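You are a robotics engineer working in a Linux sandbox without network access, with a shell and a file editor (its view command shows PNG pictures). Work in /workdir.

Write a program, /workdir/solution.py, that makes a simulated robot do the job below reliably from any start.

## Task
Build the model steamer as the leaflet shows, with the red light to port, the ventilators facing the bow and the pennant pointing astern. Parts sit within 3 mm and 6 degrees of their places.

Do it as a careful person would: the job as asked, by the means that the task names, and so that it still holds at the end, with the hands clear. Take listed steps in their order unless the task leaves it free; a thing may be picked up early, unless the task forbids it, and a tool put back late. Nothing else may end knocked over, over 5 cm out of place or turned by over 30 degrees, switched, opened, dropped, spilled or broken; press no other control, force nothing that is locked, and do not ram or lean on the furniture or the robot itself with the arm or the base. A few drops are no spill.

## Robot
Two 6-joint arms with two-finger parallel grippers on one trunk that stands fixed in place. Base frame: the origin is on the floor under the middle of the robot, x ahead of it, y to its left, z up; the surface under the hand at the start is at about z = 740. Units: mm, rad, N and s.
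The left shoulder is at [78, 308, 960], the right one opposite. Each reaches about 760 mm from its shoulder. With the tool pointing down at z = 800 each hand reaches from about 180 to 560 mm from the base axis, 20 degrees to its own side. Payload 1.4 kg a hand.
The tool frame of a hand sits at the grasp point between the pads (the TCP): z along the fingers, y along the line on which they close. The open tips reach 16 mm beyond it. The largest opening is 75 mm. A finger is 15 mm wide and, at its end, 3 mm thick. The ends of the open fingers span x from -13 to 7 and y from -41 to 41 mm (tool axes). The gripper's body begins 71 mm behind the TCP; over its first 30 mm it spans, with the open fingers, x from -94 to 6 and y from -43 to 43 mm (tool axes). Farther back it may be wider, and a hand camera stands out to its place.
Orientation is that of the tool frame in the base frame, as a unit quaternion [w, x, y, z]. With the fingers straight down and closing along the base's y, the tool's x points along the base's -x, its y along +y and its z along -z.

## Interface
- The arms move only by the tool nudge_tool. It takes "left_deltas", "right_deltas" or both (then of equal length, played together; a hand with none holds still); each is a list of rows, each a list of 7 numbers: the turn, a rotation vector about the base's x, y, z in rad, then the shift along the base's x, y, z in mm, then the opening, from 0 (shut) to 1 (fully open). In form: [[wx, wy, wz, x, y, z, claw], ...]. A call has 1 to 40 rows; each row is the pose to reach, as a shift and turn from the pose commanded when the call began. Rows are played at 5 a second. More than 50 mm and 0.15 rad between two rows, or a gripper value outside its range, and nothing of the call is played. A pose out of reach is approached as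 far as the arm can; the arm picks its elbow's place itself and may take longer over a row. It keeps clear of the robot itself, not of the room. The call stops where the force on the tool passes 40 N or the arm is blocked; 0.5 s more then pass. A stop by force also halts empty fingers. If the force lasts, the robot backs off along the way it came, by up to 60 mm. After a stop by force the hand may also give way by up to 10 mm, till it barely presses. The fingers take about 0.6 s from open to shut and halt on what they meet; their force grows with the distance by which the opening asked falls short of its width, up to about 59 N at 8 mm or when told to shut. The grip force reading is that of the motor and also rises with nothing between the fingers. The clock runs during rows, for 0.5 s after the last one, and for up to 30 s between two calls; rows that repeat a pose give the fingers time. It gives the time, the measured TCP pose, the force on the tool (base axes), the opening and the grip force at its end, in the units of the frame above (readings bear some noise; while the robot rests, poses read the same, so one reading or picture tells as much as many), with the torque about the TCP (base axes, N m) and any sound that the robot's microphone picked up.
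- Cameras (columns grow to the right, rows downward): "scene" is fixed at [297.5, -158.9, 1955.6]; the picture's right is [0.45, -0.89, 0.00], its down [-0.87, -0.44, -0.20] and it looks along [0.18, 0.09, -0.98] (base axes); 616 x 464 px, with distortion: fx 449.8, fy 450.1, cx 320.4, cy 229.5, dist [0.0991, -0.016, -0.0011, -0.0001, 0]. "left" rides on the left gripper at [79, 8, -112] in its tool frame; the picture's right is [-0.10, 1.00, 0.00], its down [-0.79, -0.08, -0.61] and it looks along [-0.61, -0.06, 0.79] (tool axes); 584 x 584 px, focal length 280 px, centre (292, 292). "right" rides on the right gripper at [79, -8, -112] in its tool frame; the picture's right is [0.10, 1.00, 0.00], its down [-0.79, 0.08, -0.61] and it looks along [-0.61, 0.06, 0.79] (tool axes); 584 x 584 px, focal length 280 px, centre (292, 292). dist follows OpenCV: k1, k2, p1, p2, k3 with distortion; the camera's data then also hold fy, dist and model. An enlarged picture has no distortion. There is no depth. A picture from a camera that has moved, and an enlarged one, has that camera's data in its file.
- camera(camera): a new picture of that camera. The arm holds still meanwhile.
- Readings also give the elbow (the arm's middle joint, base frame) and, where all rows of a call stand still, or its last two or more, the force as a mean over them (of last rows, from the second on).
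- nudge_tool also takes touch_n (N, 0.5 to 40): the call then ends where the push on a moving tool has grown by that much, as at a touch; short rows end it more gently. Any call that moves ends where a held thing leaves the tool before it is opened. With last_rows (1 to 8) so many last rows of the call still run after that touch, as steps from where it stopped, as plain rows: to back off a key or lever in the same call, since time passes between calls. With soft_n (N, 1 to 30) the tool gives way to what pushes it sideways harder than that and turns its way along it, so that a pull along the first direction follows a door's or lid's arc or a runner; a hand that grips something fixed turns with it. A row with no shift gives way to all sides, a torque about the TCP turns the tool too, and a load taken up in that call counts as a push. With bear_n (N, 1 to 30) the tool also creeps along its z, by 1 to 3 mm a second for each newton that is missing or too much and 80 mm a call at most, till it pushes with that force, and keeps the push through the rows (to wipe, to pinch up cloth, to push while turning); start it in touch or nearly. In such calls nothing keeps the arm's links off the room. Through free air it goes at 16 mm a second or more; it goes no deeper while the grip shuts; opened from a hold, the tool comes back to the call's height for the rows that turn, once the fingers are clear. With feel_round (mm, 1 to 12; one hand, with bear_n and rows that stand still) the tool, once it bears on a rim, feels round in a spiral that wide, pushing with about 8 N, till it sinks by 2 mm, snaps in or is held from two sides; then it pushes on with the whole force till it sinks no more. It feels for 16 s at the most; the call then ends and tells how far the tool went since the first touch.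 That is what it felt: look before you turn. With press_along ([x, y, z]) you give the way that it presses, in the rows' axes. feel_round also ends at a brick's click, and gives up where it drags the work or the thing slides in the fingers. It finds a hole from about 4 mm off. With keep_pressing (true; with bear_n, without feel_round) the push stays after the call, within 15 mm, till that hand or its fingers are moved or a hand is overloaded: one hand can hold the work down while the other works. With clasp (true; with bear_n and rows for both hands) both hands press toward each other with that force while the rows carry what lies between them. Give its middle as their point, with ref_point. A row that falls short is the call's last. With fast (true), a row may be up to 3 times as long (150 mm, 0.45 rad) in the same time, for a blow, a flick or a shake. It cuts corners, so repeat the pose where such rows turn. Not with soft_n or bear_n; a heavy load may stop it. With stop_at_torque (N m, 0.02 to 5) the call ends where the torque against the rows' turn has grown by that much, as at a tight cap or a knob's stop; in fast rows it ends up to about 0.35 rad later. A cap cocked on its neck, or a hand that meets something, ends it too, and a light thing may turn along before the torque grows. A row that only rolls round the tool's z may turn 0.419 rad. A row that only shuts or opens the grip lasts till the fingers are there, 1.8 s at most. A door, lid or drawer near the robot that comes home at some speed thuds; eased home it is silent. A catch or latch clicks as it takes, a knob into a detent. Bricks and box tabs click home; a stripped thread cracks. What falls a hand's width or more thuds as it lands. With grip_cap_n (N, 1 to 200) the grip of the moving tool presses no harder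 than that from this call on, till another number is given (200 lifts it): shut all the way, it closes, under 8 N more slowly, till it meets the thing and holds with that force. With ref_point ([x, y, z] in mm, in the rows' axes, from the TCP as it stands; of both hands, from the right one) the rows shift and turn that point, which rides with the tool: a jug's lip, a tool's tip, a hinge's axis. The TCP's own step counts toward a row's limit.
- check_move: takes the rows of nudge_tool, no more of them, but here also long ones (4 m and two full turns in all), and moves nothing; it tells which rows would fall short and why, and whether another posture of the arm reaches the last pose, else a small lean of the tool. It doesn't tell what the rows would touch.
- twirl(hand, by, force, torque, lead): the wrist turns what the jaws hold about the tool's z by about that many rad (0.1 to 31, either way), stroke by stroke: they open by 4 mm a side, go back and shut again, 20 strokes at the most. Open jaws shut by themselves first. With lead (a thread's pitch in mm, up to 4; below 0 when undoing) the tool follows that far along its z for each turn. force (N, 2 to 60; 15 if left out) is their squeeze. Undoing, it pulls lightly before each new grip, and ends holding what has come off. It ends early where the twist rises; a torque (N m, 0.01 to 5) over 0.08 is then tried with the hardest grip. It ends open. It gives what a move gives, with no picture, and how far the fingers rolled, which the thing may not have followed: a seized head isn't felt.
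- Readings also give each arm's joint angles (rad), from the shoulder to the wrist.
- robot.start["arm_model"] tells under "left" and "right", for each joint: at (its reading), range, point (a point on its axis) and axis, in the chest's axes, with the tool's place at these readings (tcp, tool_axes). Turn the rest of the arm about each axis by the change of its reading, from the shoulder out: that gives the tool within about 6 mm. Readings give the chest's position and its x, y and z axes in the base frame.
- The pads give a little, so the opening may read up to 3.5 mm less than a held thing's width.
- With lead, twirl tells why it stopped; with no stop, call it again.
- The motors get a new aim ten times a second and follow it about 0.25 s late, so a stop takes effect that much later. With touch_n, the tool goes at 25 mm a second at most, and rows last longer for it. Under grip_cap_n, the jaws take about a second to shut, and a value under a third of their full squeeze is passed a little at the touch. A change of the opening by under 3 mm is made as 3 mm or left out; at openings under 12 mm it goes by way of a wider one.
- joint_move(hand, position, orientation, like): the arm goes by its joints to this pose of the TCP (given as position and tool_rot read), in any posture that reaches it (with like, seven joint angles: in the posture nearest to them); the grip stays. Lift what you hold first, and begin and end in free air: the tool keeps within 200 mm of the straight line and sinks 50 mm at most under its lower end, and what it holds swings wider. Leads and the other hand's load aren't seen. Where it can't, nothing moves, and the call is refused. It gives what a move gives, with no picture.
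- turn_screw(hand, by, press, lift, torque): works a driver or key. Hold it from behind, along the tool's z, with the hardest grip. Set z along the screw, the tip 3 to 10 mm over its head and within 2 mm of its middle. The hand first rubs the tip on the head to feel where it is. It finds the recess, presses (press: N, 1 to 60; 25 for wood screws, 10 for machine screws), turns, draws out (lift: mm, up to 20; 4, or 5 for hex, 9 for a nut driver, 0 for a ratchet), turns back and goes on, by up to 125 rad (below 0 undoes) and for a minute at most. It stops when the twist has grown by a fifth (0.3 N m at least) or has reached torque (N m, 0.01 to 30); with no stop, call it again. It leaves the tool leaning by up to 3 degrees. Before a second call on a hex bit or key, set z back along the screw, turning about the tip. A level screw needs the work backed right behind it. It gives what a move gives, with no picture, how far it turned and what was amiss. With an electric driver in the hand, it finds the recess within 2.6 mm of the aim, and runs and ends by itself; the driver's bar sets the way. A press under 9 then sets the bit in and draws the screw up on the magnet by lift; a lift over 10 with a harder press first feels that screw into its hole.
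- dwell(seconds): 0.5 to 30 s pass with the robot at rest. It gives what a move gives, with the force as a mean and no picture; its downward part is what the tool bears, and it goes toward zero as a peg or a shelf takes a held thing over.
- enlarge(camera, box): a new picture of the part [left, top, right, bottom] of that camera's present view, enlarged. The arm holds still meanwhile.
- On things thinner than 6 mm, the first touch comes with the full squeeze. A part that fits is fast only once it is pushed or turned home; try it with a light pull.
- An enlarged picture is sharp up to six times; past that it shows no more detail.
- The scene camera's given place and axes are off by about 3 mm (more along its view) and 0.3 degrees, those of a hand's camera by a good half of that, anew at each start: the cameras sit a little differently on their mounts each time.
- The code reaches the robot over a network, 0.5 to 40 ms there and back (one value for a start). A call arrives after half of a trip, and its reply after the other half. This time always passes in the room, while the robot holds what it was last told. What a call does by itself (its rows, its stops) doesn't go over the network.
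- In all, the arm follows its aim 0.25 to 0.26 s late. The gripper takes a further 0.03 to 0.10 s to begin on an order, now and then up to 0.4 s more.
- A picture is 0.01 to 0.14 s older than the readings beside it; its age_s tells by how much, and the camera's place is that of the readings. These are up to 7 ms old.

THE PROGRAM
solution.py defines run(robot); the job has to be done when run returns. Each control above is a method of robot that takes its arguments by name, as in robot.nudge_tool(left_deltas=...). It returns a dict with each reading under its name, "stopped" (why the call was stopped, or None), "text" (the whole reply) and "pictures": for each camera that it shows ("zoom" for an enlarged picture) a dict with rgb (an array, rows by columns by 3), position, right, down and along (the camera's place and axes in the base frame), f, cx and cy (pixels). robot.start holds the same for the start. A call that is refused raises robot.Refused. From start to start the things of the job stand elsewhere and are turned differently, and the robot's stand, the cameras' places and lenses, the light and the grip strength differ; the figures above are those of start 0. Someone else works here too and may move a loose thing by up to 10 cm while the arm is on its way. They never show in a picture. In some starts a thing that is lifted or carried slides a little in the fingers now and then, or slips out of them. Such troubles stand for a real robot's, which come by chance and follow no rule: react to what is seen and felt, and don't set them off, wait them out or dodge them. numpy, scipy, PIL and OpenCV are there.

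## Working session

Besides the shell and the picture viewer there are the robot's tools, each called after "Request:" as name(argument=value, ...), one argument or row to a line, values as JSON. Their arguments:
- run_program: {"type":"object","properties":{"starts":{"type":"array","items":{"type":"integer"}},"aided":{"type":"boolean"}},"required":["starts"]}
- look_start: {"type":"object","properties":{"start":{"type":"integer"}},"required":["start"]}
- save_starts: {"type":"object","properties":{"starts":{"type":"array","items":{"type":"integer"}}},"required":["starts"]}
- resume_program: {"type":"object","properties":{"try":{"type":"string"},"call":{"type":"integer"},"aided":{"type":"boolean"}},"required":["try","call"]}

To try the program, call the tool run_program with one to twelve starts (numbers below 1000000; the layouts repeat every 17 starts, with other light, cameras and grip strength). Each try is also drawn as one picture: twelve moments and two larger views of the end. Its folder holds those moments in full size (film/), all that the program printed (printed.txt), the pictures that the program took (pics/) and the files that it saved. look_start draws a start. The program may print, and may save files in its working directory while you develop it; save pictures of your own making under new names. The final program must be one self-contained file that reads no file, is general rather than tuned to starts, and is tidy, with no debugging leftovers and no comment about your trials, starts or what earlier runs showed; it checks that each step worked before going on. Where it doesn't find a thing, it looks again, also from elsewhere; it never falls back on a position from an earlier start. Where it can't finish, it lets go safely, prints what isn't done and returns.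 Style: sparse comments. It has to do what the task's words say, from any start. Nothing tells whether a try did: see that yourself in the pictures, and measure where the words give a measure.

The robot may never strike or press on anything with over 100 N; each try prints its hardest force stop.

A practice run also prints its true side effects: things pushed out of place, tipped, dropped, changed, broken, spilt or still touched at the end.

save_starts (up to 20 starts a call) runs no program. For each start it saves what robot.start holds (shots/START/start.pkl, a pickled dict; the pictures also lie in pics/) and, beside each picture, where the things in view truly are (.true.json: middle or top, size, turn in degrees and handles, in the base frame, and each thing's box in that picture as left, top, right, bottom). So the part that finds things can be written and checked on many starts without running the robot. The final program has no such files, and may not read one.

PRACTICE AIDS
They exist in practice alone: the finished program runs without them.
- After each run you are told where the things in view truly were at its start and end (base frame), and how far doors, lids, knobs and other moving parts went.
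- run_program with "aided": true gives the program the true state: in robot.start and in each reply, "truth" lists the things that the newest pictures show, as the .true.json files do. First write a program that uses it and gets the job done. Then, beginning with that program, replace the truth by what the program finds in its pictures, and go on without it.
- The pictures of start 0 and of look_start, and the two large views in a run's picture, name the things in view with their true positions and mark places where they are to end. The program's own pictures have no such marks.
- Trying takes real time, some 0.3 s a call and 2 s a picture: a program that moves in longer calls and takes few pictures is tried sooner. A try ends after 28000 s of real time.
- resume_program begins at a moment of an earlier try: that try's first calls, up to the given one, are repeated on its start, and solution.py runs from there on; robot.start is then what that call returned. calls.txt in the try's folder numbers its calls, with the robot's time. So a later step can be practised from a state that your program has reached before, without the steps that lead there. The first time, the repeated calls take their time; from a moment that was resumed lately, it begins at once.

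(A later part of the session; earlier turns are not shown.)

```bash
cd /workdir && cat src/k_act.py
```

```text
# ---------------------------------------------------------------- taking and setting a part


def look(site, arm, point, radius):
    """A close picture of a point, after a wide one unless the arm has stood still since it found itself."""
    if arm.oriented:
        return [arm.zoom(point, radius)]
    pics = [arm.shoot(), arm.zoom(point, radius)]
    orient(site, arm, pics)
    return pics


def carrier_fit(site, arm, pic, carrier, point):
    """Fits what carries a part to a picture; gives the fit, if it is good, and the carrier's own doubt."""
    shape, T = carrier
    own = (vague(0.1, 0.2) if shape is site.slipway else vague(1, (2, 2, 0.4)) if shape is site.kinds['foremast'].shape
           else vague((0.3, 0.3, 1), (0.5, 0.5, 0.25)))
    fit = sight(arm, [pic], [carrier], point, own, [body for body in site.blockers() if body[0] is not shape], 2.5)
    mark('carrier', hand=arm.hand, support=fit.support, count=fit.count, x=motion(fit.move, point))  #D
    return fit if fit.support > 0.3 and fit.count > 20 else None, own


def look_by(site, arm, carrier, point, radius):
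    """A close picture in which the carrier shows where it is believed to be; an empty list if it does not show."""
    pic = look(site, arm, point, radius)[-1]
    fit, _ = carrier_fit(site, arm, pic, carrier, point)
    if fit:
        pic.T = inv(fit.move) @ pic.T
    return [pic] if fit or arm.oriented else []


def at_rest(kind, T, ground):
    """The nearest pose in which the part lies flat on the ground, if there is one."""
    ups = np.vstack([kind.same[:, :3, :3] @ rest[2, :3] for rest in kind.rests]) @ T[:3, :3].T
    up = ups[ups[:, 2].argmax()]
    turn = rotmat(unit(np.cross(up, UP)) * math.acos(min(1.0, up[2])))
    flat = laid(kind, (turn @ T[:3, :3])[None], apply(T, kind.shape.centre)[:2], ground)[0]
    return flat if up[2] > 0.9 and abs(apply(flat - T, kind.shape.centre)[2]) < 8 else None


def stances(site, part, T, ground):
    """Ways in which a part near a pose can really stand: the pose, a pivot, the doubt about that, and how likely it is."""
    middle, flat = apply(T, part.shape.centre), at_rest(part.kind, T, ground)
    found = [(T, middle, vague(4, 2.5), -0.08 if uneven(part.kind, T, ground) else -0.22)]
    if flat is not None:
        found.append((flat, middle, vague((0.2, 0.2, 6), (2.5, 2.5, 0.2)), 0.0))
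    for socket, lead, owner in site.sockets(part.name):
        if norm((socket - T)[:3, 3]) < 12 and T[2, 2] > 0.9:
            pivot = socket[:3, 3] + UP * lead / 2
            found.append((pose(socket[:3, 3], rz(yaw_of(T))), pivot, vague((1, 1, 6), (0.4, 0.4, 0.3)), 0.03))
            if part.name == 'flagstaff' != owner:
                found.append((pose(pivot, T[:3, :3]) @ pose(-UP * lead / 2), pivot, vague((4, 4, 6), (1, 1, 0.4)), 0.0))
    return found


def refit(site, arm, pics, part):
    """Finds a loose part afresh near where it was; if it is not there, it is struck off."""
    site.parts.remove(part)
    ground, view = site.room(surveyed=True), View(site, pics[-1])
    middle, eye, blockers = part.middle(), view.pic.T[:3, 3], site.blockers()
    view.cover([(p.shape, p.T) for p in site.lying()])
    starts = [part.T, *standing(site, [view], part.name, part.T[:3, 3]), *guesses(site, [view], part.kind, middle, middle - eye, ground)]
    best = max([Find(site, [view], part.name, T) for T in starts], key=lambda find: (find.sure, find.score))
    found = min(best.T @ part.kind.same, key=lambda T: norm(T[:3, :3] - part.T[:3, :3]))
    options = [(T, pivot, own, bonus + extra) for near, extra in [(part.T, 0.04)] + [(found, 0.0)] * bool(best.sure)
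               for T, pivot, own, bonus in stances(site, part, near, ground)]
    fits = [sight(arm, pics, [(part.shape, T)], pivot, own, blockers, 2.5, **ONE_PART) for T, pivot, own, _ in options]
    most = max(1, *[fit.count for fit in fits])
    fit, (T, pivot, own, _) = max(zip(fits, options), key=lambda both: both[0].support * (both[0].count / most) ** 0.3 + both[1][3])
    mark('refit', name=part.name, sure=best.sure, fits=[(f.support, f.count, o[3]) for f, o in zip(fits, options)], support=fit.support)  #D
    if fit.support < (0.4 if best.sure else 0.55) or fit.count < 15:
        note('  refit', best.sure, round(fit.support, 2), fit.count)  #D
        site.strike_off(part)
        raise Trouble(f'the {part.name} is not where it was')
    part.T = accept(arm, pics, fit, pivot, own) @ T
    site.parts.append(part)


def held_fits(site, arm, pics):
    """Fits of the held part to its own hand's pictures, the likeliest first; each says how unlikely its slide is."""
    part, hand = arm.held, arm.pose()
    T, R, pivot = hand @ arm.grip, hand[:3, :3], apply(hand, (0, 0, 8))
    axes, blockers = np.kron(np.eye(2), R), site.blockers([part])
    down, pitch, roll = np.r_[0, 0, 0, unit(R[:, 1] * R[2, 1] - UP)], np.r_[R[:, 1], 0, 0, 0] * DEG, np.r_[R[:, 2], 0, 0, 0] * DEG
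    spin = np.r_[T[:3, 2], np.cross(T[:3, 2], pivot - T[:3, 3])] * DEG * (not part.kind.round and not part.kind.pegs_apart)
    firm = axes @ arm.grip_doubt @ axes.T + vague(0.5, 0.25) + np.outer(spin, spin)
    slid = firm + vague((2, 5, 2), (1.5, 0.3, 1.5), R) + 9 * np.outer(down, down) + 100 * np.outer(spin, spin)
    astray = firm + vague((15, 25, 15), (7, 1, 7), R)
    turn = min(6, 3 / norm(apply(T, part.shape.points) - pivot, axis=1).max() / DEG)

    def fitted(doubt, odds, start, reach=2.0):
        fit = align(pics, [(part.shape, T)], pivot, np.linalg.inv(doubt), blockers, reach, start, **ONE_PART)
        x = motion(fit.move, pivot)
        fit.cost, fit.doubt = odds + x @ np.linalg.solve(doubt, x) / 2, axes.T @ np.linalg.solve(np.eye(6) + doubt @ fit.info, doubt) @ axes
        fit.odds = odds  #D
        return fit
    starts = [*[k * down for k in (-3, 0, 3, 7)], *[k * turn * pitch for k in (-2, -1, 1, 2)], *[k * spin for k in (-24, -10, 10, 24) if spin.any()]]
    fits = [fitted(firm, 0, None), *[fitted(slid, 3, start) for start in starts]]
    most = max(fit.count for fit in fits)
    if max(fit.support for fit in fits) < 0.55 and fits[0].count > 50:
        starts = [a * pitch + k * down for a in (-45, -30, -18, -9, 0, 9, 18, 30, 45) for k in (-6, 0, 6, 12)]
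        starts += [a * pitch + b * roll for a in (-15, 0, 15) for b in (-35, -18, 18, 35)]
        fits += [fitted(astray, 6, start, 3.0) for start in starts]
    for fit in fits:
        fit.score = 30 * fit.support * min(1, fit.count / max(most, 60)) ** 0.5 * min(1, fits[0].count / 100) - fit.cost
    return sorted(fits, key=lambda fit: -fit.score), fits[0]


def fit_from_aside(site, arm, T, pics):
    """Corrects a held part's distance from its own camera by the other hand's picture."""
    hand = arm.pose()
    pivot = apply(hand, (0, 0, 8))
    away, pitch = np.r_[0, 0, 0, unit(pivot - arm.camera()[:3, 3])], np.r_[hand[:3, 1], 0, 0, 0] * DEG
    prior = np.linalg.inv(vague(0.5, 0.4) + 2.0 ** 2 * np.outer(away, away) + 1.5 ** 2 * np.outer(pitch, pitch))
    lever = norm(T[:3, 3] - pivot)
    starts = [k * away for k in (0, -2.5, 2.5, -5, 5)] + [k * pitch / (lever * DEG) for k in (-7, -3.5, 3.5, 7) if lever > 35]
    fits = [align(pics, [(arm.held.shape, T)], pivot, prior, site.blockers([arm.held]), 1.8, start, **ONE_PART) for start in starts]
    for fit in fits:
        fit.score = 30 * fit.support - motion(fit.move, pivot) @ prior @ motion(fit.move, pivot) / 2
    return max(fits, key=lambda fit: fit.score)


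def find_held(site, arm, pics, aside=()):
    """Measures how the held part sits in the fingers; it is taken to have slid only where the pictures clearly say so."""
    T = arm.pose() @ arm.grip
    fits, firm = held_fits(site, arm, pics)
    fit, side = fits[0], None
    if aside:
        some = [firm] if fit is firm and fit.support > 0.55 else [firm, *[other for other in fits[:5] if other is not firm]]
        sides = [fit_from_aside(site, arm, other.move @ T, aside) for other in some]
        weight = min(1, sides[0].count / 80)
        fit, side = max(zip(some, sides), key=lambda both: both[0].score + weight * both[1].score * min(1, both[1].count / max(sides[0].count, 1)))
        mark('aside', name=arm.held.name, support=side.support, count=side.count, x=motion(side.move, T[:3, 3]), overruled=fit is not fits[0])  #D
    confirmed = side is not None and side.support > 0.45 and side.count > 15
    x = motion(fit.move, apply(arm.pose(), (0, 0, 8))); R = arm.pose()[:3, :3]  #D
    mark('held', name=arm.held.name, support=fit.support, count=fit.count, x=np.r_[R.T @ x[:3] / DEG, R.T @ x[3:]], odds=fit.odds, first=firm.support)  #D
    if fit.support < 0.33 and fit.count > 30 and not confirmed:
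        note('  held?', round(fit.support, 2), fit.count)  #D
        return False
    arm.held.T = (side.move if confirmed else np.eye(4)) @ fit.move @ T
    arm.grip, arm.grip_doubt = inv(arm.pose()) @ arm.held.T, fit.doubt
    return True


def tolerance(turn, shift, R=np.eye(3)):
    """Scales an error so that these degrees and mm along the axes R count as one."""
    return np.kron(np.eye(2), R.T) / np.r_[np.broadcast_to(turn, 3) * DEG, np.broadcast_to(shift, 3)][:, None]


def exceeds(A, B, degrees, mm):
    change = gap(A, B)
    return norm(change[:3]) > degrees * DEG or norm(change[3:]) > mm


def let_go(arm, opening):
    if arm.held:
        arm.held.T, arm.held.refusals, arm.held = arm.pose() @ arm.grip, 0, None
    arm.play([arm.aim], opening)
    arm.glide(arm.pose() @ pose((0, 0, -BACK)))


def pick(site, move, step):
    """Takes the part, unless a close look shows that it lies otherwise than planned, or is home already."""
    arm, part = move.arm, move.part
    planned, rise = move.start.T @ move.grasp, move.start.station.lead
    site.travel(arm, arm.solve(planned @ pose((0, 0, -BACK))), site.room(), move.start.opening)
    refit(site, arm, look(site, arm, part.middle(), max(40, 1.15 * part.shape.radius)), part)
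    truth(site, part, 'lying')  #D
    if part.name == LEAFLET[step][0] and not exceeds(part.T, site.seat(step), 360, 3) and seated(site, arm, part, step):
        return
    T = part.T @ move.start.turn @ move.grasp
    slack = np.clip(move.start.free / 2, 2.5, 6) * (1 + part.changes / 2)
    if exceeds(planned, T, 1.5 * slack, slack) or leeway(arm.solve(T)) < 0:
        note('  changed', gap(planned, T) / (DEG, DEG, DEG, 1, 1, 1))  #D
        part.changes += 1
        return
    part.changes, spare = 0, (move.start.opening - move.width) / 2
    for back, within in ((24, (3, min(spare / 2, 2.5), 6)), (0, (1.8, min(spare / 1.5, 2.5), 1.8))):
        arm.glide(T @ pose((0, 0, -back)))
        arm.trim(np.eye(4), T @ pose((0, 0, -back)), tolerance(2.5, within, T[:3, :3]), 6)
    off = gap(np.eye(4), inv(T) @ arm.pose())
    if norm(off[3:]) > 5:
        let_go(arm, None)
        raise Trouble(f'the fingers did not get round the {part.name}')
    leaning = abs(move.grasp[2, 1]) > 0.08 and abs(T[2, 1]) > 0.08
    arm.play([arm.aim], 0, grip_cap_n=30 if leaning else 200)
    mark('pick', name=part.name, off=np.r_[off[:3] / DEG, off[3:]], width=arm.width, expected=move.width, lean=T[2, 1])  #D
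    if arm.width < max(2.5, 0.6 * move.width - 2) or arm.width > move.width + 5:
        note('  width', arm.width)  #D
        let_go(arm, move.start.opening)
        raise Trouble(f'the {part.name} is not between the fingers')
    off = gap(np.eye(4), inv(T) @ arm.pose()) * (0, 1, 0, 1, 0, 1)
    part.T = part.T @ move.start.turn
    arm.held, arm.grip = part, inv(move.grasp @ pose(off[3:], rotmat(off[:3])))
    arm.grip_doubt, before = vague((1.5, 2.5, 1.5), (1.2, 0.5, 1.2)), arm.pose()
    arm.grasp = move.grasp
    arm.glide(shifted(before, UP * (rise + HOVER)))
    middle = apply(arm.pose() @ arm.grip, part.shape.centre)
    if not find_held(site, arm, [arm.shoot(), arm.zoom(middle, max(30, part.shape.radius))]) and rise < 5:
        arm.follow([arm.solve(before)], 8.0, free=False)
        let_go(arm, move.start.opening)
        raise Trouble(f'the {part.name} cannot be made out in the fingers')


def aim_at(site, arm, station, goal):
    """Looks at the held part and at what is to carry it; gives the part's goal as now seen."""
    part = arm.held
    foot = apply(arm.pose(), arm.grip[:3, 3])
    top = min(part.shape.high[2], 80 if part.name in RACK_HOLES else 45)
    radius = max(38, norm(part.shape.high[:2]) + 12, (norm(foot - goal[:3, 3]) + top) / 2 + 8)
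    middle = (goal[:3, 3] + foot + top * UP) / 2
    pics = look(site, arm, middle, radius)
    if not station.lead:
        find_held(site, arm, pics)
        return goal
    shape, T = site.carrier(station.step) if station.step is not None else (site.slipway, site.ship)
    entry = goal[:3, 3] + UP * station.lead
    fit, own = carrier_fit(site, arm, pics[-1], (shape, T), entry)
    if not fit and not arm.oriented:
        raise Trouble('the ship cannot be made out')
    move = accept(arm, pics, fit, entry, own) if fit else np.eye(4)
    if not find_held(site, arm, pics, look_by(site, arm.mate.onlooker(), (shape, move @ T), middle, min(radius, 60))):
        raise Trouble(f'the {part.name} cannot be made out in the fingers')
    return pose(goal[:3, 3] + apply(move, entry) - entry, move[:3, :3] @ goal[:3, :3])


class Search:
    """Where the seat may really lie, about the place where it was seen."""

    def __init__(self, ray):
        self.spots = np.mgrid[-6:6.1:0.5, -6:6.1:0.5].reshape(2, -1).T
        along = self.spots @ ray
        self.chance = (1 + (along / 2.2) ** 2 + ((self.spots ** 2).sum(1) - along ** 2) / 1.7 ** 2) ** -2.5
        self.catch = np.exp(-(norm(self.spots[:, None] - self.spots, axis=2) / 1.7) ** 2)

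    def best(self):
        return np.r_[self.spots[(self.catch @ self.chance).argmax()], 0]

    def missed(self, spot):
        self.chance *= 1 - 0.8 * np.exp(-(norm(self.spots - spot, axis=1) / 1.4) ** 4)


def insert(site, move, planned):
    """Brings the held part onto its pegs or into its hole; where it rests on them, it lifts and tries beside."""
    arm, kind, station = move.arm, move.part.kind, move.goal.station
    lead, grip, goal, search = station.lead, arm.grip, planned, None
    spin = 20 if kind.round else 50 / kind.pegs_apart if kind.pegs_apart else 1.5
    in_hole = move.part.name in RACK_HOLES

    def foot():
        return apply(arm.pose(), arm.grip[:3, 3])

    def height():
        return foot()[2] - goal[2, 3]

    def entered(depth, within):
        return height() < lead - depth and norm((foot() - goal[:3, 3])[:2]) < within
    for attempt in range(10):
        if attempt % 3 == 0 or exceeds(grip, arm.grip, 4, 5):
            arm.glide(shifted(goal, UP * (lead + 9)) @ inv(arm.grip))
            goal = aim_at(site, arm, station, planned)
        if exceeds(grip, arm.grip, 7, 9):
            arm.glide(shifted(arm.pose(), UP * HOVER))
            return False
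        search = search or Search(unit((goal - arm.camera())[:2, 3]))
        if height() < lead + 3:
            arm.follow([arm.lowered(height() - lead - 8)], 4.0)
        slope = arm.jacobian(foot())[3:, 1]
        slope /= slope[2]
        within = tolerance((2, 2, spin), (0.7, 0.7, 4))
        within[3:5, 5] = -slope[:2] / 0.7
        n = site.robot.n  #D
        arm.trim(arm.grip, shifted(goal, UP * (lead - 1) + slope * 9 + search.best()), within, 8)
        landing = (foot() - goal[:3, 3] - slope * (height() - lead + 1))[:2]
        e0, n = gap(goal, arm.pose() @ arm.grip), site.robot.n - n  #D
        truth(site, move.part, 'hover', arm)  #D
        arm.press(arm.lowered(height() - lead + 7), foot(), 2.0, 1.6 if attempt else 0.8)
        e1 = gap(goal, arm.pose() @ arm.grip)  #D
        mark('peck', name=move.part.name, step=station.step, attempt=attempt, lead=lead, aside=search.best(), landing=landing, e0=e0, e1=e1, trims=n, q=arm.q, goal=goal)  #D
        note(f'  peck {attempt} n{n} lead {lead} land', landing.round(1), 'rot', (e0[:3] / DEG).round(1), f'h {e0[5]:.0f} ->', e1[3:].round(1))  #D
        if entered(2.5, 5):
            for _ in range(2 + int(lead / 20)):
                q = arm.solve(pose(foot() + UP * max(station.drop - 1 - height(), -15), goal[:3, :3]) @ inv(arm.grip))
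                if height() > station.drop + 3 and leeway(q) > -4:
                    arm.press(q, foot(), 1.5, 0.8)
            e3 = gap(goal, arm.pose() @ arm.grip)  #D
            deep = in_hole and height() < lead - 9
            goal = aim_at(site, arm, station, planned)
            note(f'  in drop {station.drop} h {e3[5]:.1f} seen', (gap(goal, arm.pose() @ arm.grip) / (DEG, DEG, DEG, 1, 1, 1)).round(1))  #D
            if entered(9, 11) if deep else entered(3.6, 3) and tilt_of(arm.pose() @ arm.grip) < 12 * DEG:
                return True
            arm.glide(shifted(arm.pose(), UP * (lead + 9 - height())))
        search.missed(landing)
    move.part.refusals += 1
    raise Trouble(f'the {move.part.name} does not go home')


def measure(site, arm, part, step):
    """Fits a part to its seat in a picture from each hand; gives the seat, the fit and how far off the part is."""
    T = min(site.seat(step) @ part.kind.same, key=lambda T: norm(T[:3, :3] - part.T[:3, :3]))
    foot, middle, lead = T[:3, 3], apply(T, part.shape.centre), LEAFLET[step][4]
    pics = [pic for eye in (arm, arm.mate.onlooker()) for pic in look_by(site, eye, site.carrier(step), middle, max(38, 1.1 * part.shape.radius))]
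    if not pics:
        raise Trouble('the ship cannot be made out')
    prior = spread((1.5, 1.5, 1.5 if part.kind.pegs_apart else 8), (0.8, 0.8, 3))
    starts = [np.zeros(6), *[np.r_[0, 0, 0, UP * h] for h in (3, min(6, lead), min(12, lead))]]
    starts += [np.r_[UP * a * DEG, 0, 0, 0] for a in (-30, -12, 12, 30) if len(part.kind.same) == 1 and not part.kind.pegs_apart]
    fits = [align(pics, [(part.shape, T)], foot, prior, site.blockers([part]), 2.0, start, **ONE_PART) for start in starts]
    fit = max(fits, key=lambda fit: fit.support * fit.count ** 0.25 * (1.06 if fit is fits[0] else 1))
    off = motion(fit.move, foot)
    mark('seated', name=part.name, step=step, support=fit.support, count=fit.count, off=off, cams=[pic.T for pic in pics], T=T)  #D
    note(f'  seated {part.name} sup {fit.support:.2f} n {fit.count} v{len(pics)}', (off / (DEG, DEG, DEG, 1, 1, 1)).round(1))  #D
    return T, fit, max(norm(off[3:]) / 2.3, norm(off[:2]) / (4.5 * DEG), abs(off[2]) / (4 * DEG) * (not part.kind.round))


def seated(site, arm, part, step):
    """Tells whether a part is seen home on its seat and turned the right way, and notes that."""
    T, fit, off = measure(site, arm, part, step)
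    clear = fit.support > 0.36 and fit.count > 15
    part.T, part.step = (T, step) if clear and off < 1 else (fit.move @ T if clear else part.T, None)
    note('  NOT home') if part.step is None else 0  #D
    return part.step is not None


def place(site, move):
    """Carries the held part to the move's goal and leaves it there, unless it has slid and needs a new plan."""
    arm, part, station = move.arm, move.part, move.goal.station
    planned, grip = move.goal.T @ move.grasp @ arm.grip, arm.grip
    site.travel(arm, arm.solve(shifted(planned, UP * (station.lead + HOVER)) @ inv(arm.grip)), site.room())
    goal = aim_at(site, arm, station, planned)
    if exceeds(grip, arm.grip, 3, 3.5):
        note('  slid', gap(grip, arm.grip) / (DEG, DEG, DEG, 1, 1, 1))  #D
        return
    if not station.lead:
        arm.glide(shifted(goal, UP * 5) @ inv(arm.grip))
        arm.trim(arm.grip, shifted(goal, UP * 5), tolerance((2, 2, 5), (3, 3, 2.5)), 4)
        arm.follow([arm.lowered(gap(goal, arm.pose() @ arm.grip)[5] + 2.5)], 2.5, free=False)
    elif not insert(site, move, planned):
        return
    let_go(arm, move.goal.opening)
    if station.step is None:
        site.stopovers[part.name] += 1
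        part.T = pose(station.after.T[:3, 3] + (part.T - goal)[:3, 3] * (1, 1, 0) * (not station.lead), (station.after.T @ move.goal.turn)[:3, :3])
    else:
        part.T = move.goal.T
        seated(site, arm, part, station.step)
        truth(site, part, 'placed')  #D
```

```bash
cd /workdir && cat src/j_plan.py src/h_find.py
```

```text
# ---------------------------------------------------------------- choosing the hand, the grasp and where to change grasp

BACK = 45.0
HOVER = 22.0


class Station:
    """A pose in which a part can stay, how far it slides into it, and the cost of each arm and grasp there."""

    def __init__(self, T, lead=0.0, toll=0.0, step=None):
        self.T, self.lead, self.toll, self.step = T, lead, toll, step
        self.drop = 0.0 if step is None else np.clip(lead - 5, 0, 8)
        self.after = self
        self.exact, self.cost, self.turn, self.free = False, None, None, None


class Stop:
    """The part's pose at one end of a move, and how wide the hand opens there."""

    def __init__(self, part, station, grasps, arm, g):
        self.station, self.turn, self.free = station, part.kind.same[station.turn[arm, g]], station.free[arm, g]
        self.T, self.cost = station.T @ self.turn, station.cost[arm, g]
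        self.opening = np.clip(grasps.width[g] + np.clip(self.free + 1.5, 4, 18), 13, OPEN)


class Move:
    def __init__(self, site, part, grasps, arm, g, start, goal, cost):
        self.part, self.arm, self.grasp, self.width, self.cost = part, site.arms[arm], grasps.T[g], grasps.width[g], cost
        self.start, self.goal = (Stop(part, station, grasps, arm, g) for station in (start, goal))


def reach_cost(site, arm, Ts, station):
    """How awkward these tool poses are, with the ways to them along the fingers and from above."""
    spare = leeway(arm.solve(Ts))
    ok = spare > 1.5
    near = Ts[ok]
    back, raised = near @ pose((0, 0, -BACK)), arm.solve(pose((0, 0, station.lead + HOVER / 2)) @ near)
    least = np.min([spare[ok], leeway(arm.solve(back)) + 1, leeway(raised) + 1], 0)
    camera = near[:, 2, :3] @ arm.mount[:3, 3]
    from_trunk = site.hand.from_trunk(back)
    cost = np.full(spare.shape, np.inf)
    cost[ok] = np.where((least > 1.5) & (from_trunk > 0), 1 + near[:, 2, 2], np.inf)
    wishes = ((12, least, 6), (80, camera, 60), (30, from_trunk, 25), (66, np.nan_to_num(raised[:, 2]) / DEG, 10 if station.lead > 5 else 24))
    cost[ok] += sum((np.maximum(0, wanted - have) / unit) ** 2 for wanted, have, unit in wishes)
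    return cost


def rate(site, part, station, grasps, room=None):
    """Fills in a station's costs; without the room, only the table or the mat counts as an obstacle."""
    Ts = (station.T @ part.kind.same)[:, None] @ grasps.T
    floor = MAT_TOP - MAT_THICK if room else min(MAT_TOP, apply(station.T, part.shape.points)[:, 2].min())
    widths, free = np.ceil(grasps.width / 2) * 2, np.zeros(Ts.shape[:2])
    for width in np.unique(widths):
        some = Ts[:, widths == width]
        free[:, widths == width] = 3 * ((some[..., 2, :3] @ site.hand.corners(width + 2).T).min(-1) + some[..., 2, 3] + station.drop - floor)
    free[(part.kind.same[:, 2, 2] < 0) & (station.step is not None)] = 0
    costs = np.full((2, *free.shape), np.inf)
    for arm, cost in zip(site.arms, costs):
        cost[free > 1] = reach_cost(site, arm, Ts[free > 1], station)
    for width in np.unique(widths) if room else ():
        for back in (0, 15, BACK):
            wanted = np.isfinite(costs.min(0)) & (widths == width) & (free > 0.4)
            some = pose((0, 0, station.drop)) @ Ts[wanted] @ pose((0, 0, -back))
            free[wanted] = np.minimum(free[wanted], 0.1 * back + room.clearance(some, site.hand.points(width + 2), 3))
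    costs += np.where(free > 0.4, (np.maximum(0, 12 - free) / 3.5) ** 2 + 4 * (free < 1), np.inf)
    for arm, cost in zip(site.arms, costs) if room else ():
        cost[np.isfinite(cost)] += np.where(room.above(arm.limb(arm.solve(Ts[np.isfinite(cost)]))) > 0, 0, np.inf)
    station.cost, station.turn, station.exact = costs.min(1), costs.argmin(1), room is not None
    station.free = free[station.turn, np.arange(len(widths))]


def free_spots(site, kind, room, T, raised):
    """Stations where the part can lie as in the pose T, on the table or raised on the ship: the roomiest, well apart."""
    X, Y = (np.mgrid[-190:191:5.0, -30:1:5.0] if raised else np.mgrid[-480:481:15.0, -270:10:15.0]).reshape(2, -1)
    middle = apply(T, kind.mass_centre) * (1, 1, 0)
    places = apply(site.ship, np.c_[X, Y, 0 * X]) * (1, 1, 0)
    points = thinned(apply(T, kind.rim) * (1, 1, 0), kind.shape.radius / 6) - middle
    core = np.vstack([points * min(1.3, 0.3 + 14 / kind.shape.radius), box(-8, 8, -8, 8, 0, 0)])
    under = room.heights.ravel()[room.cells(places[:, None] + core)]
    places[:, 2] = under.max(1)
    places = places[(np.ptp(under, axis=1) < 0.5) & ((places[:, 2] > MAT_TOP + 1) == raised) & (places[:, 2] < MAT_TOP + 110)]
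    if not len(places):
        return []
    spare = room.clearance(np.array([pose(place + UP) for place in places]), points, 100)
    others = norm(places[:, None] - [p.middle() for p in site.parts], axis=2)
    spare += (spare > 19) * np.minimum(np.sort(others, 1)[:, 1], 90) / 5
    found = []
    for i in np.argsort(-spare):
        if spare[i] > 7 and len(found) < 12 and all(norm(places[i, :2] - other.T[:2, 3]) > 75 for other in found):
            found.append(Station(shifted(T, places[i] - middle), 0, ((38 - spare[i]) / 20) ** 2 + 4 * raised))
    return found


def stopovers(site, part, room, thorough):
    """Places where a part can be set down and taken again."""
    kind, found = part.kind, []
    turns = [pose(R=rz(a * DEG)) for a in range(0, 360, 30)]
    own = turns[:max(1, 12 // len(kind.same))]
    for T, lead, name in site.sockets(part.name) if kind.round or not kind.pegs_apart else []:
        if all(norm((T - other.T)[:2, 3]) > 8 for other in site.lying(part)):
            found += [Station(T @ turn, lead, (name != part.name) + (T[2, 3] > MAT_TOP + 30)) for turn in own]
    for k, rest in enumerate(kind.rests):
        tipping, on_end = kind.tipping(rest), abs(rest[2, 2]) > 0.99
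        if (tipping < 10 * DEG and (on_end or not kind.round)) or (k and part.T[2, 2] > 0.75 and not thorough):
            continue
        for T in [turn @ rest for turn in (own if on_end else turns)]:
            spots = free_spots(site, kind, room, T, False)
            spots += free_spots(site, kind, room, T, True) if thorough and not k else []
            for station in spots:
                station.toll += 3 * bool(k)
                rocks = thorough and tipping > 15 * DEG and (on_end or not kind.round) and station.T[2, 3] < MAT_TOP + 60
                found += [station, *(tipped(site, kind, station, tipping) if rocks else [])]
    return found


def tipped(site, kind, station, tipping):
    """Stations at which the part is let go on its edge, so that it rocks down onto its face."""
    found = []
    radials = [math.atan2(*(station.T[:3, 3] - arm.foot[:3, 3])[1::-1]) for arm in site.arms]
    ways = [a + b for a in radials for b in (0, math.pi)]
    if not kind.round:
        side = min(station.T[:3, :2].T, key=lambda axis: abs(axis[2]))
        ways = [math.atan2(side[1], side[0]) + k * math.pi / 2 for k in range(4)]
    for way in ways:
        move = twist(np.r_[rz(way)[:, 1] * min(0.6 * tipping, 22 * DEG), 0, 0, 0], station.T[:3, 3])
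        rise = apply(station.T, kind.shape.points)[:, 2].min() - apply(move @ station.T, kind.shape.points)[:, 2].min()
        found.append(Station(shifted(move @ station.T, UP * rise), 0, station.toll + 3))
        found[-1].after = station
    return found


def lead_of(site, part):
    """How far a part has to rise to come free."""
    rises = [T[2, 3] + lead - part.T[2, 3] for T, lead, _ in site.sockets(part.name) if norm((T - part.T)[:2, 3]) < 6]
    return max([0, *rises]) + 3


def cheapest(site, part, start, seat, stations, grasps, room, toll):
    """The first leg of the cheapest way from start to seat: where it ends, the arm and grasp, and the whole cost."""
    stations = [seat, *stations]
    after = [stations.index(station.after) for station in stations]
    tolls = np.array([toll + station.toll for station in stations])
    for _ in range(80):
        costs = np.array([station.cost for station in stations])
        value = np.r_[0, np.full(len(stations) - 1, np.inf)]
        for _ in range(4):
            onward = costs + value[:, None, None] + grasps.cost
            value[1:] = ((costs + onward.min(0)).min((1, 2))[after] + tolls)[1:]
        chain, here = [], start
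        while here is not seat and len(chain) < 5:
            total = here.cost + onward
            k, *index = np.unravel_index(total.argmin(), total.shape)
            chain.append((stations[k], index, total.min()))
            here = stations[k].after
        rough = {end for station, _, _ in chain for end in (station, station.after) if not end.exact}
        if np.isinf(chain[0][2]):
            break
        if not rough:
            return chain[0]
        for station in rough:
            rate(site, part, station, grasps, room)
    return None


def departure(site, part, room):
    """The grasps for a part and its present station; for a part in hand, that grasp is the only one there."""
    grasps, start = site.grasps(part), Station(part.T, lead_of(site, part))
    for k, arm in enumerate(site.arms):
        if arm.held is part:
            own = in_hand(arm)
            grasps = Grasps(own + list(zip(grasps.T, grasps.width, grasps.cost)))
            size = (2, len(grasps.cost))
            start.cost, start.turn, start.free = np.full(size, np.inf), np.zeros(size, int), np.zeros(size)
            start.cost[k, :len(own)] = 0
            return grasps, start
    rate(site, part, start, grasps, room)
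    return grasps, start


def in_hand(arm):
    """The present grasp, also as if the part could be set down a little askew."""
    G = inv(arm.grip)
    across = unit(G[:3, 1] * (1, 1, 0))
    most = 3 if arm.held.kind.pegs_apart else 6
    return [(pose(R=rotmat((a * across + b * np.cross(UP, across)) * DEG)) @ G, arm.width + 1, 0.15 * (a * a + b * b))
            for a in range(-most, most + 1, 3) for b in range(-most, most + 1, 3) if a * a + b * b < 1.3 * most ** 2]


def narrowed(grasps, stations):
    """The best grasps for each of these stations and a sample of the others; the stations keep only those."""
    rng = np.random.default_rng(0)
    keep = [rng.permutation(len(grasps.cost))[:150]]
    for row in (row for station in stations for row in station.cost + grasps.cost):
        good = np.argsort(row)[:np.isfinite(row).sum()]
        keep += [good[:15], rng.permutation(good[:400])[:45], rng.permutation(good)[:30]]
    keep = np.unique(np.concatenate(keep))
    for station in stations:
        station.cost, station.turn, station.free = (a[:, keep] for a in (station.cost, station.turn, station.free))
    return grasps.only(keep)


def plan(site, part, step):
    """The first move on the cheapest way of a part to its seat."""
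    room, seat = site.room(but=part, step=step), Station(site.seat(step), LEAFLET[step][4], step=step)
    grasps, start = departure(site, part, room)
    rate(site, part, seat, grasps, room)
    toll, least = 4 + 3 * site.stopovers[part.name], sum((s.cost + grasps.cost).min() for s in (start, seat))
    if np.isinf(least):
        return None
    best = cheapest(site, part, start, seat, [], grasps, room, toll)
    if best is None or best[2] > least + toll + 1:
        grasps = narrowed(grasps, [start, seat])
        for thorough in (False, True):
            stations = stopovers(site, part, room, thorough)
            for station in stations:
                rate(site, part, station, grasps)
            best = cheapest(site, part, start, seat, stations, grasps, room, toll) or best
            if best and best[2] < least + 2 * toll + 6:
                break
    return best and Move(site, part, grasps, *best[1], start, best[0], best[2])


def any_way_up(site, arm, room):
    """Stations at which the held part is let go just above the table, whichever way up it then is."""
    found = []
    for yaw, tilt in itertools.product(range(-60, 61, 30), (0, 25, 50)):
        T = tool((0, 0, 0), yaw * DEG, tilt * DEG)
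        T[2, 3] = 2 - apply(T, site.carried(arm, OPEN))[:, 2].min()
        found += free_spots(site, arm.held.kind, room, T @ arm.grip, False)
    for station in found:
        station.toll += 25
    return found


def plan_aside(site, part, away_from=None):
    """A move of a part to a free spot."""
    room = site.room(but=part)
    grasps, start = departure(site, part, room)
    grasps = narrowed(grasps, [start])
    stations = [station for station in stopovers(site, part, room, part.T[2, 2] < 0.75) if station.T[2, 3] < MAT_TOP + 70
                and (away_from is None or norm(station.T[:3, 3] - away_from) > 110 + part.shape.radius)
                and (part.refusals < 3 or not station.lead)]
    stations += [station for arm in site.arms if arm.held is part for station in any_way_up(site, arm, room)]
    for station in stations:
        rate(site, part, station, grasps)
    for _ in range(60 if stations else 0):
        totals = np.array([start.cost + station.cost + grasps.cost + station.toll for station in stations])
        k, *index = np.unravel_index(totals.argmin(), totals.shape)
        if stations[k].exact and np.isfinite(totals.min()):
            return Move(site, part, grasps, *index, start, stations[k], totals.min())
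        rate(site, part, stations[k], grasps, room)
    return None


def revised(site, move):
    """The move for the part as it really sits in the hand, down to the seat if there is room; None if it is too hard now."""
    part, old, k = move.part, move.goal.station, site.arms.index(move.arm)
    room, grasps, options = site.room(but=part, step=old.step), Grasps(in_hand(move.arm)), []
    for drop in {0.0, old.drop}:
        station = Station(old.T, old.lead, old.toll, old.step)
        station.drop, station.after = drop, old.after
        rate(site, part, station, grasps, room)
        costs = station.cost[k] + grasps.cost
        options.append(Move(site, part, grasps, k, costs.argmin(), station, station, costs.min() + 0.8 * bool(drop)))
    best = min(options, key=lambda option: option.cost)
    best.goal.cost = move.goal.cost
    return best if best.cost < move.goal.cost + 7 else None


# ---------------------------------------------------------------- finding the ship and the parts


def level(T, z):
    return pose((*T[:2, 3], z), rz(yaw_of(T)))


def find_ship(site, pics):
    """The ship's pose from the green board in pictures of the scene camera, and that camera's true pose."""
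    x, y = np.mgrid[100:1100:3.0, -800:800:3.0]
    green = np.zeros(x.shape, np.uint8)
    for pic in pics:
        uv = pic.project(np.dstack([x, y, np.full_like(x, MAT_TOP)]))[0]
        r, g, b = (pic.sample(uv) * pic.inside(uv)[..., None]).transpose(2, 0, 1)
        green |= cv2.morphologyEx(((g > 1.17 * r + 2) & (g > 1.03 * b)).astype(np.uint8), cv2.MORPH_OPEN, np.ones((4, 4)))
    size = (round((MAT[1] - MAT[0]) / 3), round((MAT[3] - MAT[2]) / 3))
    guesses = []
    for angle in range(0, 180, 2):
        turn = cv2.getRotationMatrix2D((x.shape[1] / 2, x.shape[0] / 2), angle, 1) + [[0, 0, 50], [0, 0, 150]]
        turned = cv2.warpAffine(green.astype(np.float32), turn, (x.shape[1] + 100, x.shape[0] + 300))
        score = sum(cv2.boxFilter(turned, -1, (size[0] + k, size[1] + k), normalize=False) for k in (-6, -3, 0))
        _, most, _, at = cv2.minMaxLoc(score)
        column, row = cv2.invertAffineTransform(turn) @ (*at, 1)
        guesses.append((most, pose((100 + 3 * row, -800 + 3 * column, MAT_TOP), rz((90 - angle) * DEG))))
    middle = max(guesses, key=lambda guess: guess[0])[1]
    fits = []
    for turn, shift in itertools.product((0, math.pi), (0, -15, 15)):
        T = middle @ pose(R=rz(turn)) @ pose((shift, -(MAT[2] + MAT[3]) / 2, 0))
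        fit = align(pics, [(site.slipway, T)], T[:3, 3], spread((0.3, 0.3, 3), (15, 15, 5)), [(site.belly, T, 0.0)], 20)
        fits.append((fit.support, fit.move @ T))
    support, seen = max(fits, key=lambda fit: fit[0])
    ship = level(seen, MAT_TOP)
    return ship, ship @ inv(seen) @ pics[0].T, support


def view_centre(site, pic):
    """The point of the ship or the table that the middle of a picture shows."""
    ray, eye = unit(pic.rays(pic.size * (0.5, 0.35))), pic.T[:3, 3]
    return eye + ray * np.clip((eye[2] - MAT_TOP - 40) / max(-ray[2], 0.1), 100, 500)


def sight(arm, pics, bodies, pivot, own, blockers, reach=3.0, start=None, **care):
    """Fits bodies, themselves doubtful by own, to an arm's pictures."""
    return align(pics, bodies, pivot, np.linalg.inv(arm.doubt(pivot) + own), blockers, reach, start, **care)


def accept(arm, pics, fit, pivot, own):
    """Shares out a fitted motion between the arm's belief and the bodies; gives the bodies' share."""
    doubt, before = arm.doubt(pivot), arm.camera()
    share = doubt @ np.linalg.solve(doubt + own, motion(fit.move, pivot))
    arm.learn(inv(twist(share, pivot)) @ before, pivot, np.linalg.solve(np.eye(6) + fit.info @ own, fit.info))
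    for pic in pics:
        arm.mount_picture(pic)
    return arm.camera() @ inv(before) @ fit.move


def vague(turn, shift, R=np.eye(3)):
    return np.linalg.inv(spread(turn, shift, R))


def hunt(arm, pic, bodies, pivot, own, blockers):
    """Fits bodies to a picture from many beginnings."""
    doubt, wrist, rng = arm.doubt(pivot), apply(arm.pose(), -WRIST_TO_TCP), np.random.default_rng(0)

    def best_of(starts, *others):
        fits = [sight(arm, [pic], bodies, pivot, own, blockers, 14 * norm(pivot - pic.T[:3, 3]) / pic.f, x) for x in starts]
        return max([*fits, *others], key=lambda fit: fit.support * fit.count ** 0.25)
    turns = best_turns(pic, bodies, wrist, blockers, min(12, 2.5 * math.sqrt(np.trace(doubt[:3, :3])) / DEG))
    fit = best_of([None, *[motion(twist(np.r_[w, 0, 0, 0], wrist), pivot) for w in turns]])
    for tries in range(10):
        if fit.support < 0.62 or not tries:
            scatter = np.linalg.solve(np.eye(6) + doubt @ fit.info / 1500, doubt)
            fit = best_of(rng.multivariate_normal(motion(fit.move, pivot), (scatter + scatter.T) / 2, 4), fit)
    return fit


def convincing(fit):
    """The support that a fit needs where it goes against what was believed."""
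    return 0.42 if fit.count > 1000 else 0.55


def orient(site, arm, pics):
    """Tells the arm where it is from the ship in its pictures, the widest first."""
    pivot, own = view_centre(site, pics[0]), vague(0.05, 0.15)
    bodies, blockers = site.fixtures(), site.blockers(fixtures=False)
    pixel = norm(pivot - pics[0].T[:3, 3]) / pics[0].f

    def fitted(lost):
        fit = (hunt(arm, pics[0], bodies, pivot, own, blockers) if lost
               else sight(arm, pics[:1], bodies, pivot, own, blockers, 12 * pixel))
        fit = sight(arm, pics, bodies, pivot, own, blockers, 3 * pixel, motion(fit.move, pivot))
        x = motion(fit.move, pivot)
        return fit, x @ np.linalg.solve(arm.doubt(pivot) + own, x)
    fit, surprise = fitted(np.trace(arm.doubt(pivot)[:3, :3]) > (1.2 * DEG) ** 2)
    if fit.count > 40 and (fit.support < 0.5 or surprise > 30):
        kept = arm.cov
        arm.cov = kept + np.diag(np.r_[arm.DOUBT[:15] ** 2 / 6, np.zeros(15)])
        again = fitted(True)
        note('  lost?', round(fit.support, 2), round(surprise), round(again[0].support, 2))  #D
        if again[0].support > max(convincing(again[0]), fit.support + (0.06 if surprise < 25 else -0.02)):
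            fit, surprise = again
        else:
            arm.cov = kept
    good = fit.count > 40 and fit.support > (0.35 if surprise < 25 else convincing(fit))
    mark('orient', support=fit.support, count=fit.count, surprise=surprise, good=good)  #D
    note('  orient', round(fit.support, 2), fit.count, round(surprise), good) if surprise > 25 or not good and fit.count > 40 else 0  #D
    if good:
        accept(arm, pics, fit, pivot, own)
    arm.oriented = good


def find_fingers(site, arm, pics):
    """Tells the arm how its camera sits, from the open fingers in its pictures."""
    T = arm.pose()
    bodies = [(blade, T @ pose((-0.9, side * (arm.width / 2 + 0.2), -0.6))) for blade, side in zip(site.hand.blades, (1, -1))]
    prior = np.linalg.inv(arm.doubt(T[:3, 3], False))
    for pic in pics:
        pic.hand = []
    fit = align(pics[:1], bodies, T[:3, 3], prior, reach=4.5)
    fit = align(pics, bodies, T[:3, 3], prior, reach=1.2, start=motion(fit.move, T[:3, 3]))
    if fit.support > 0.3:
        info = np.linalg.solve(np.eye(6) + fit.info @ vague(0.4, 0.3), fit.info)
        arm.learn(inv(fit.move) @ pics[0].T, T[:3, 3], info, False)
    for pic in pics:
        arm.mount_picture(pic)
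    note('fingers', arm.hand, round(fit.support, 2), arm.error[arm.MOUNT][3:])  #D
    return fit.support > 0.3
```

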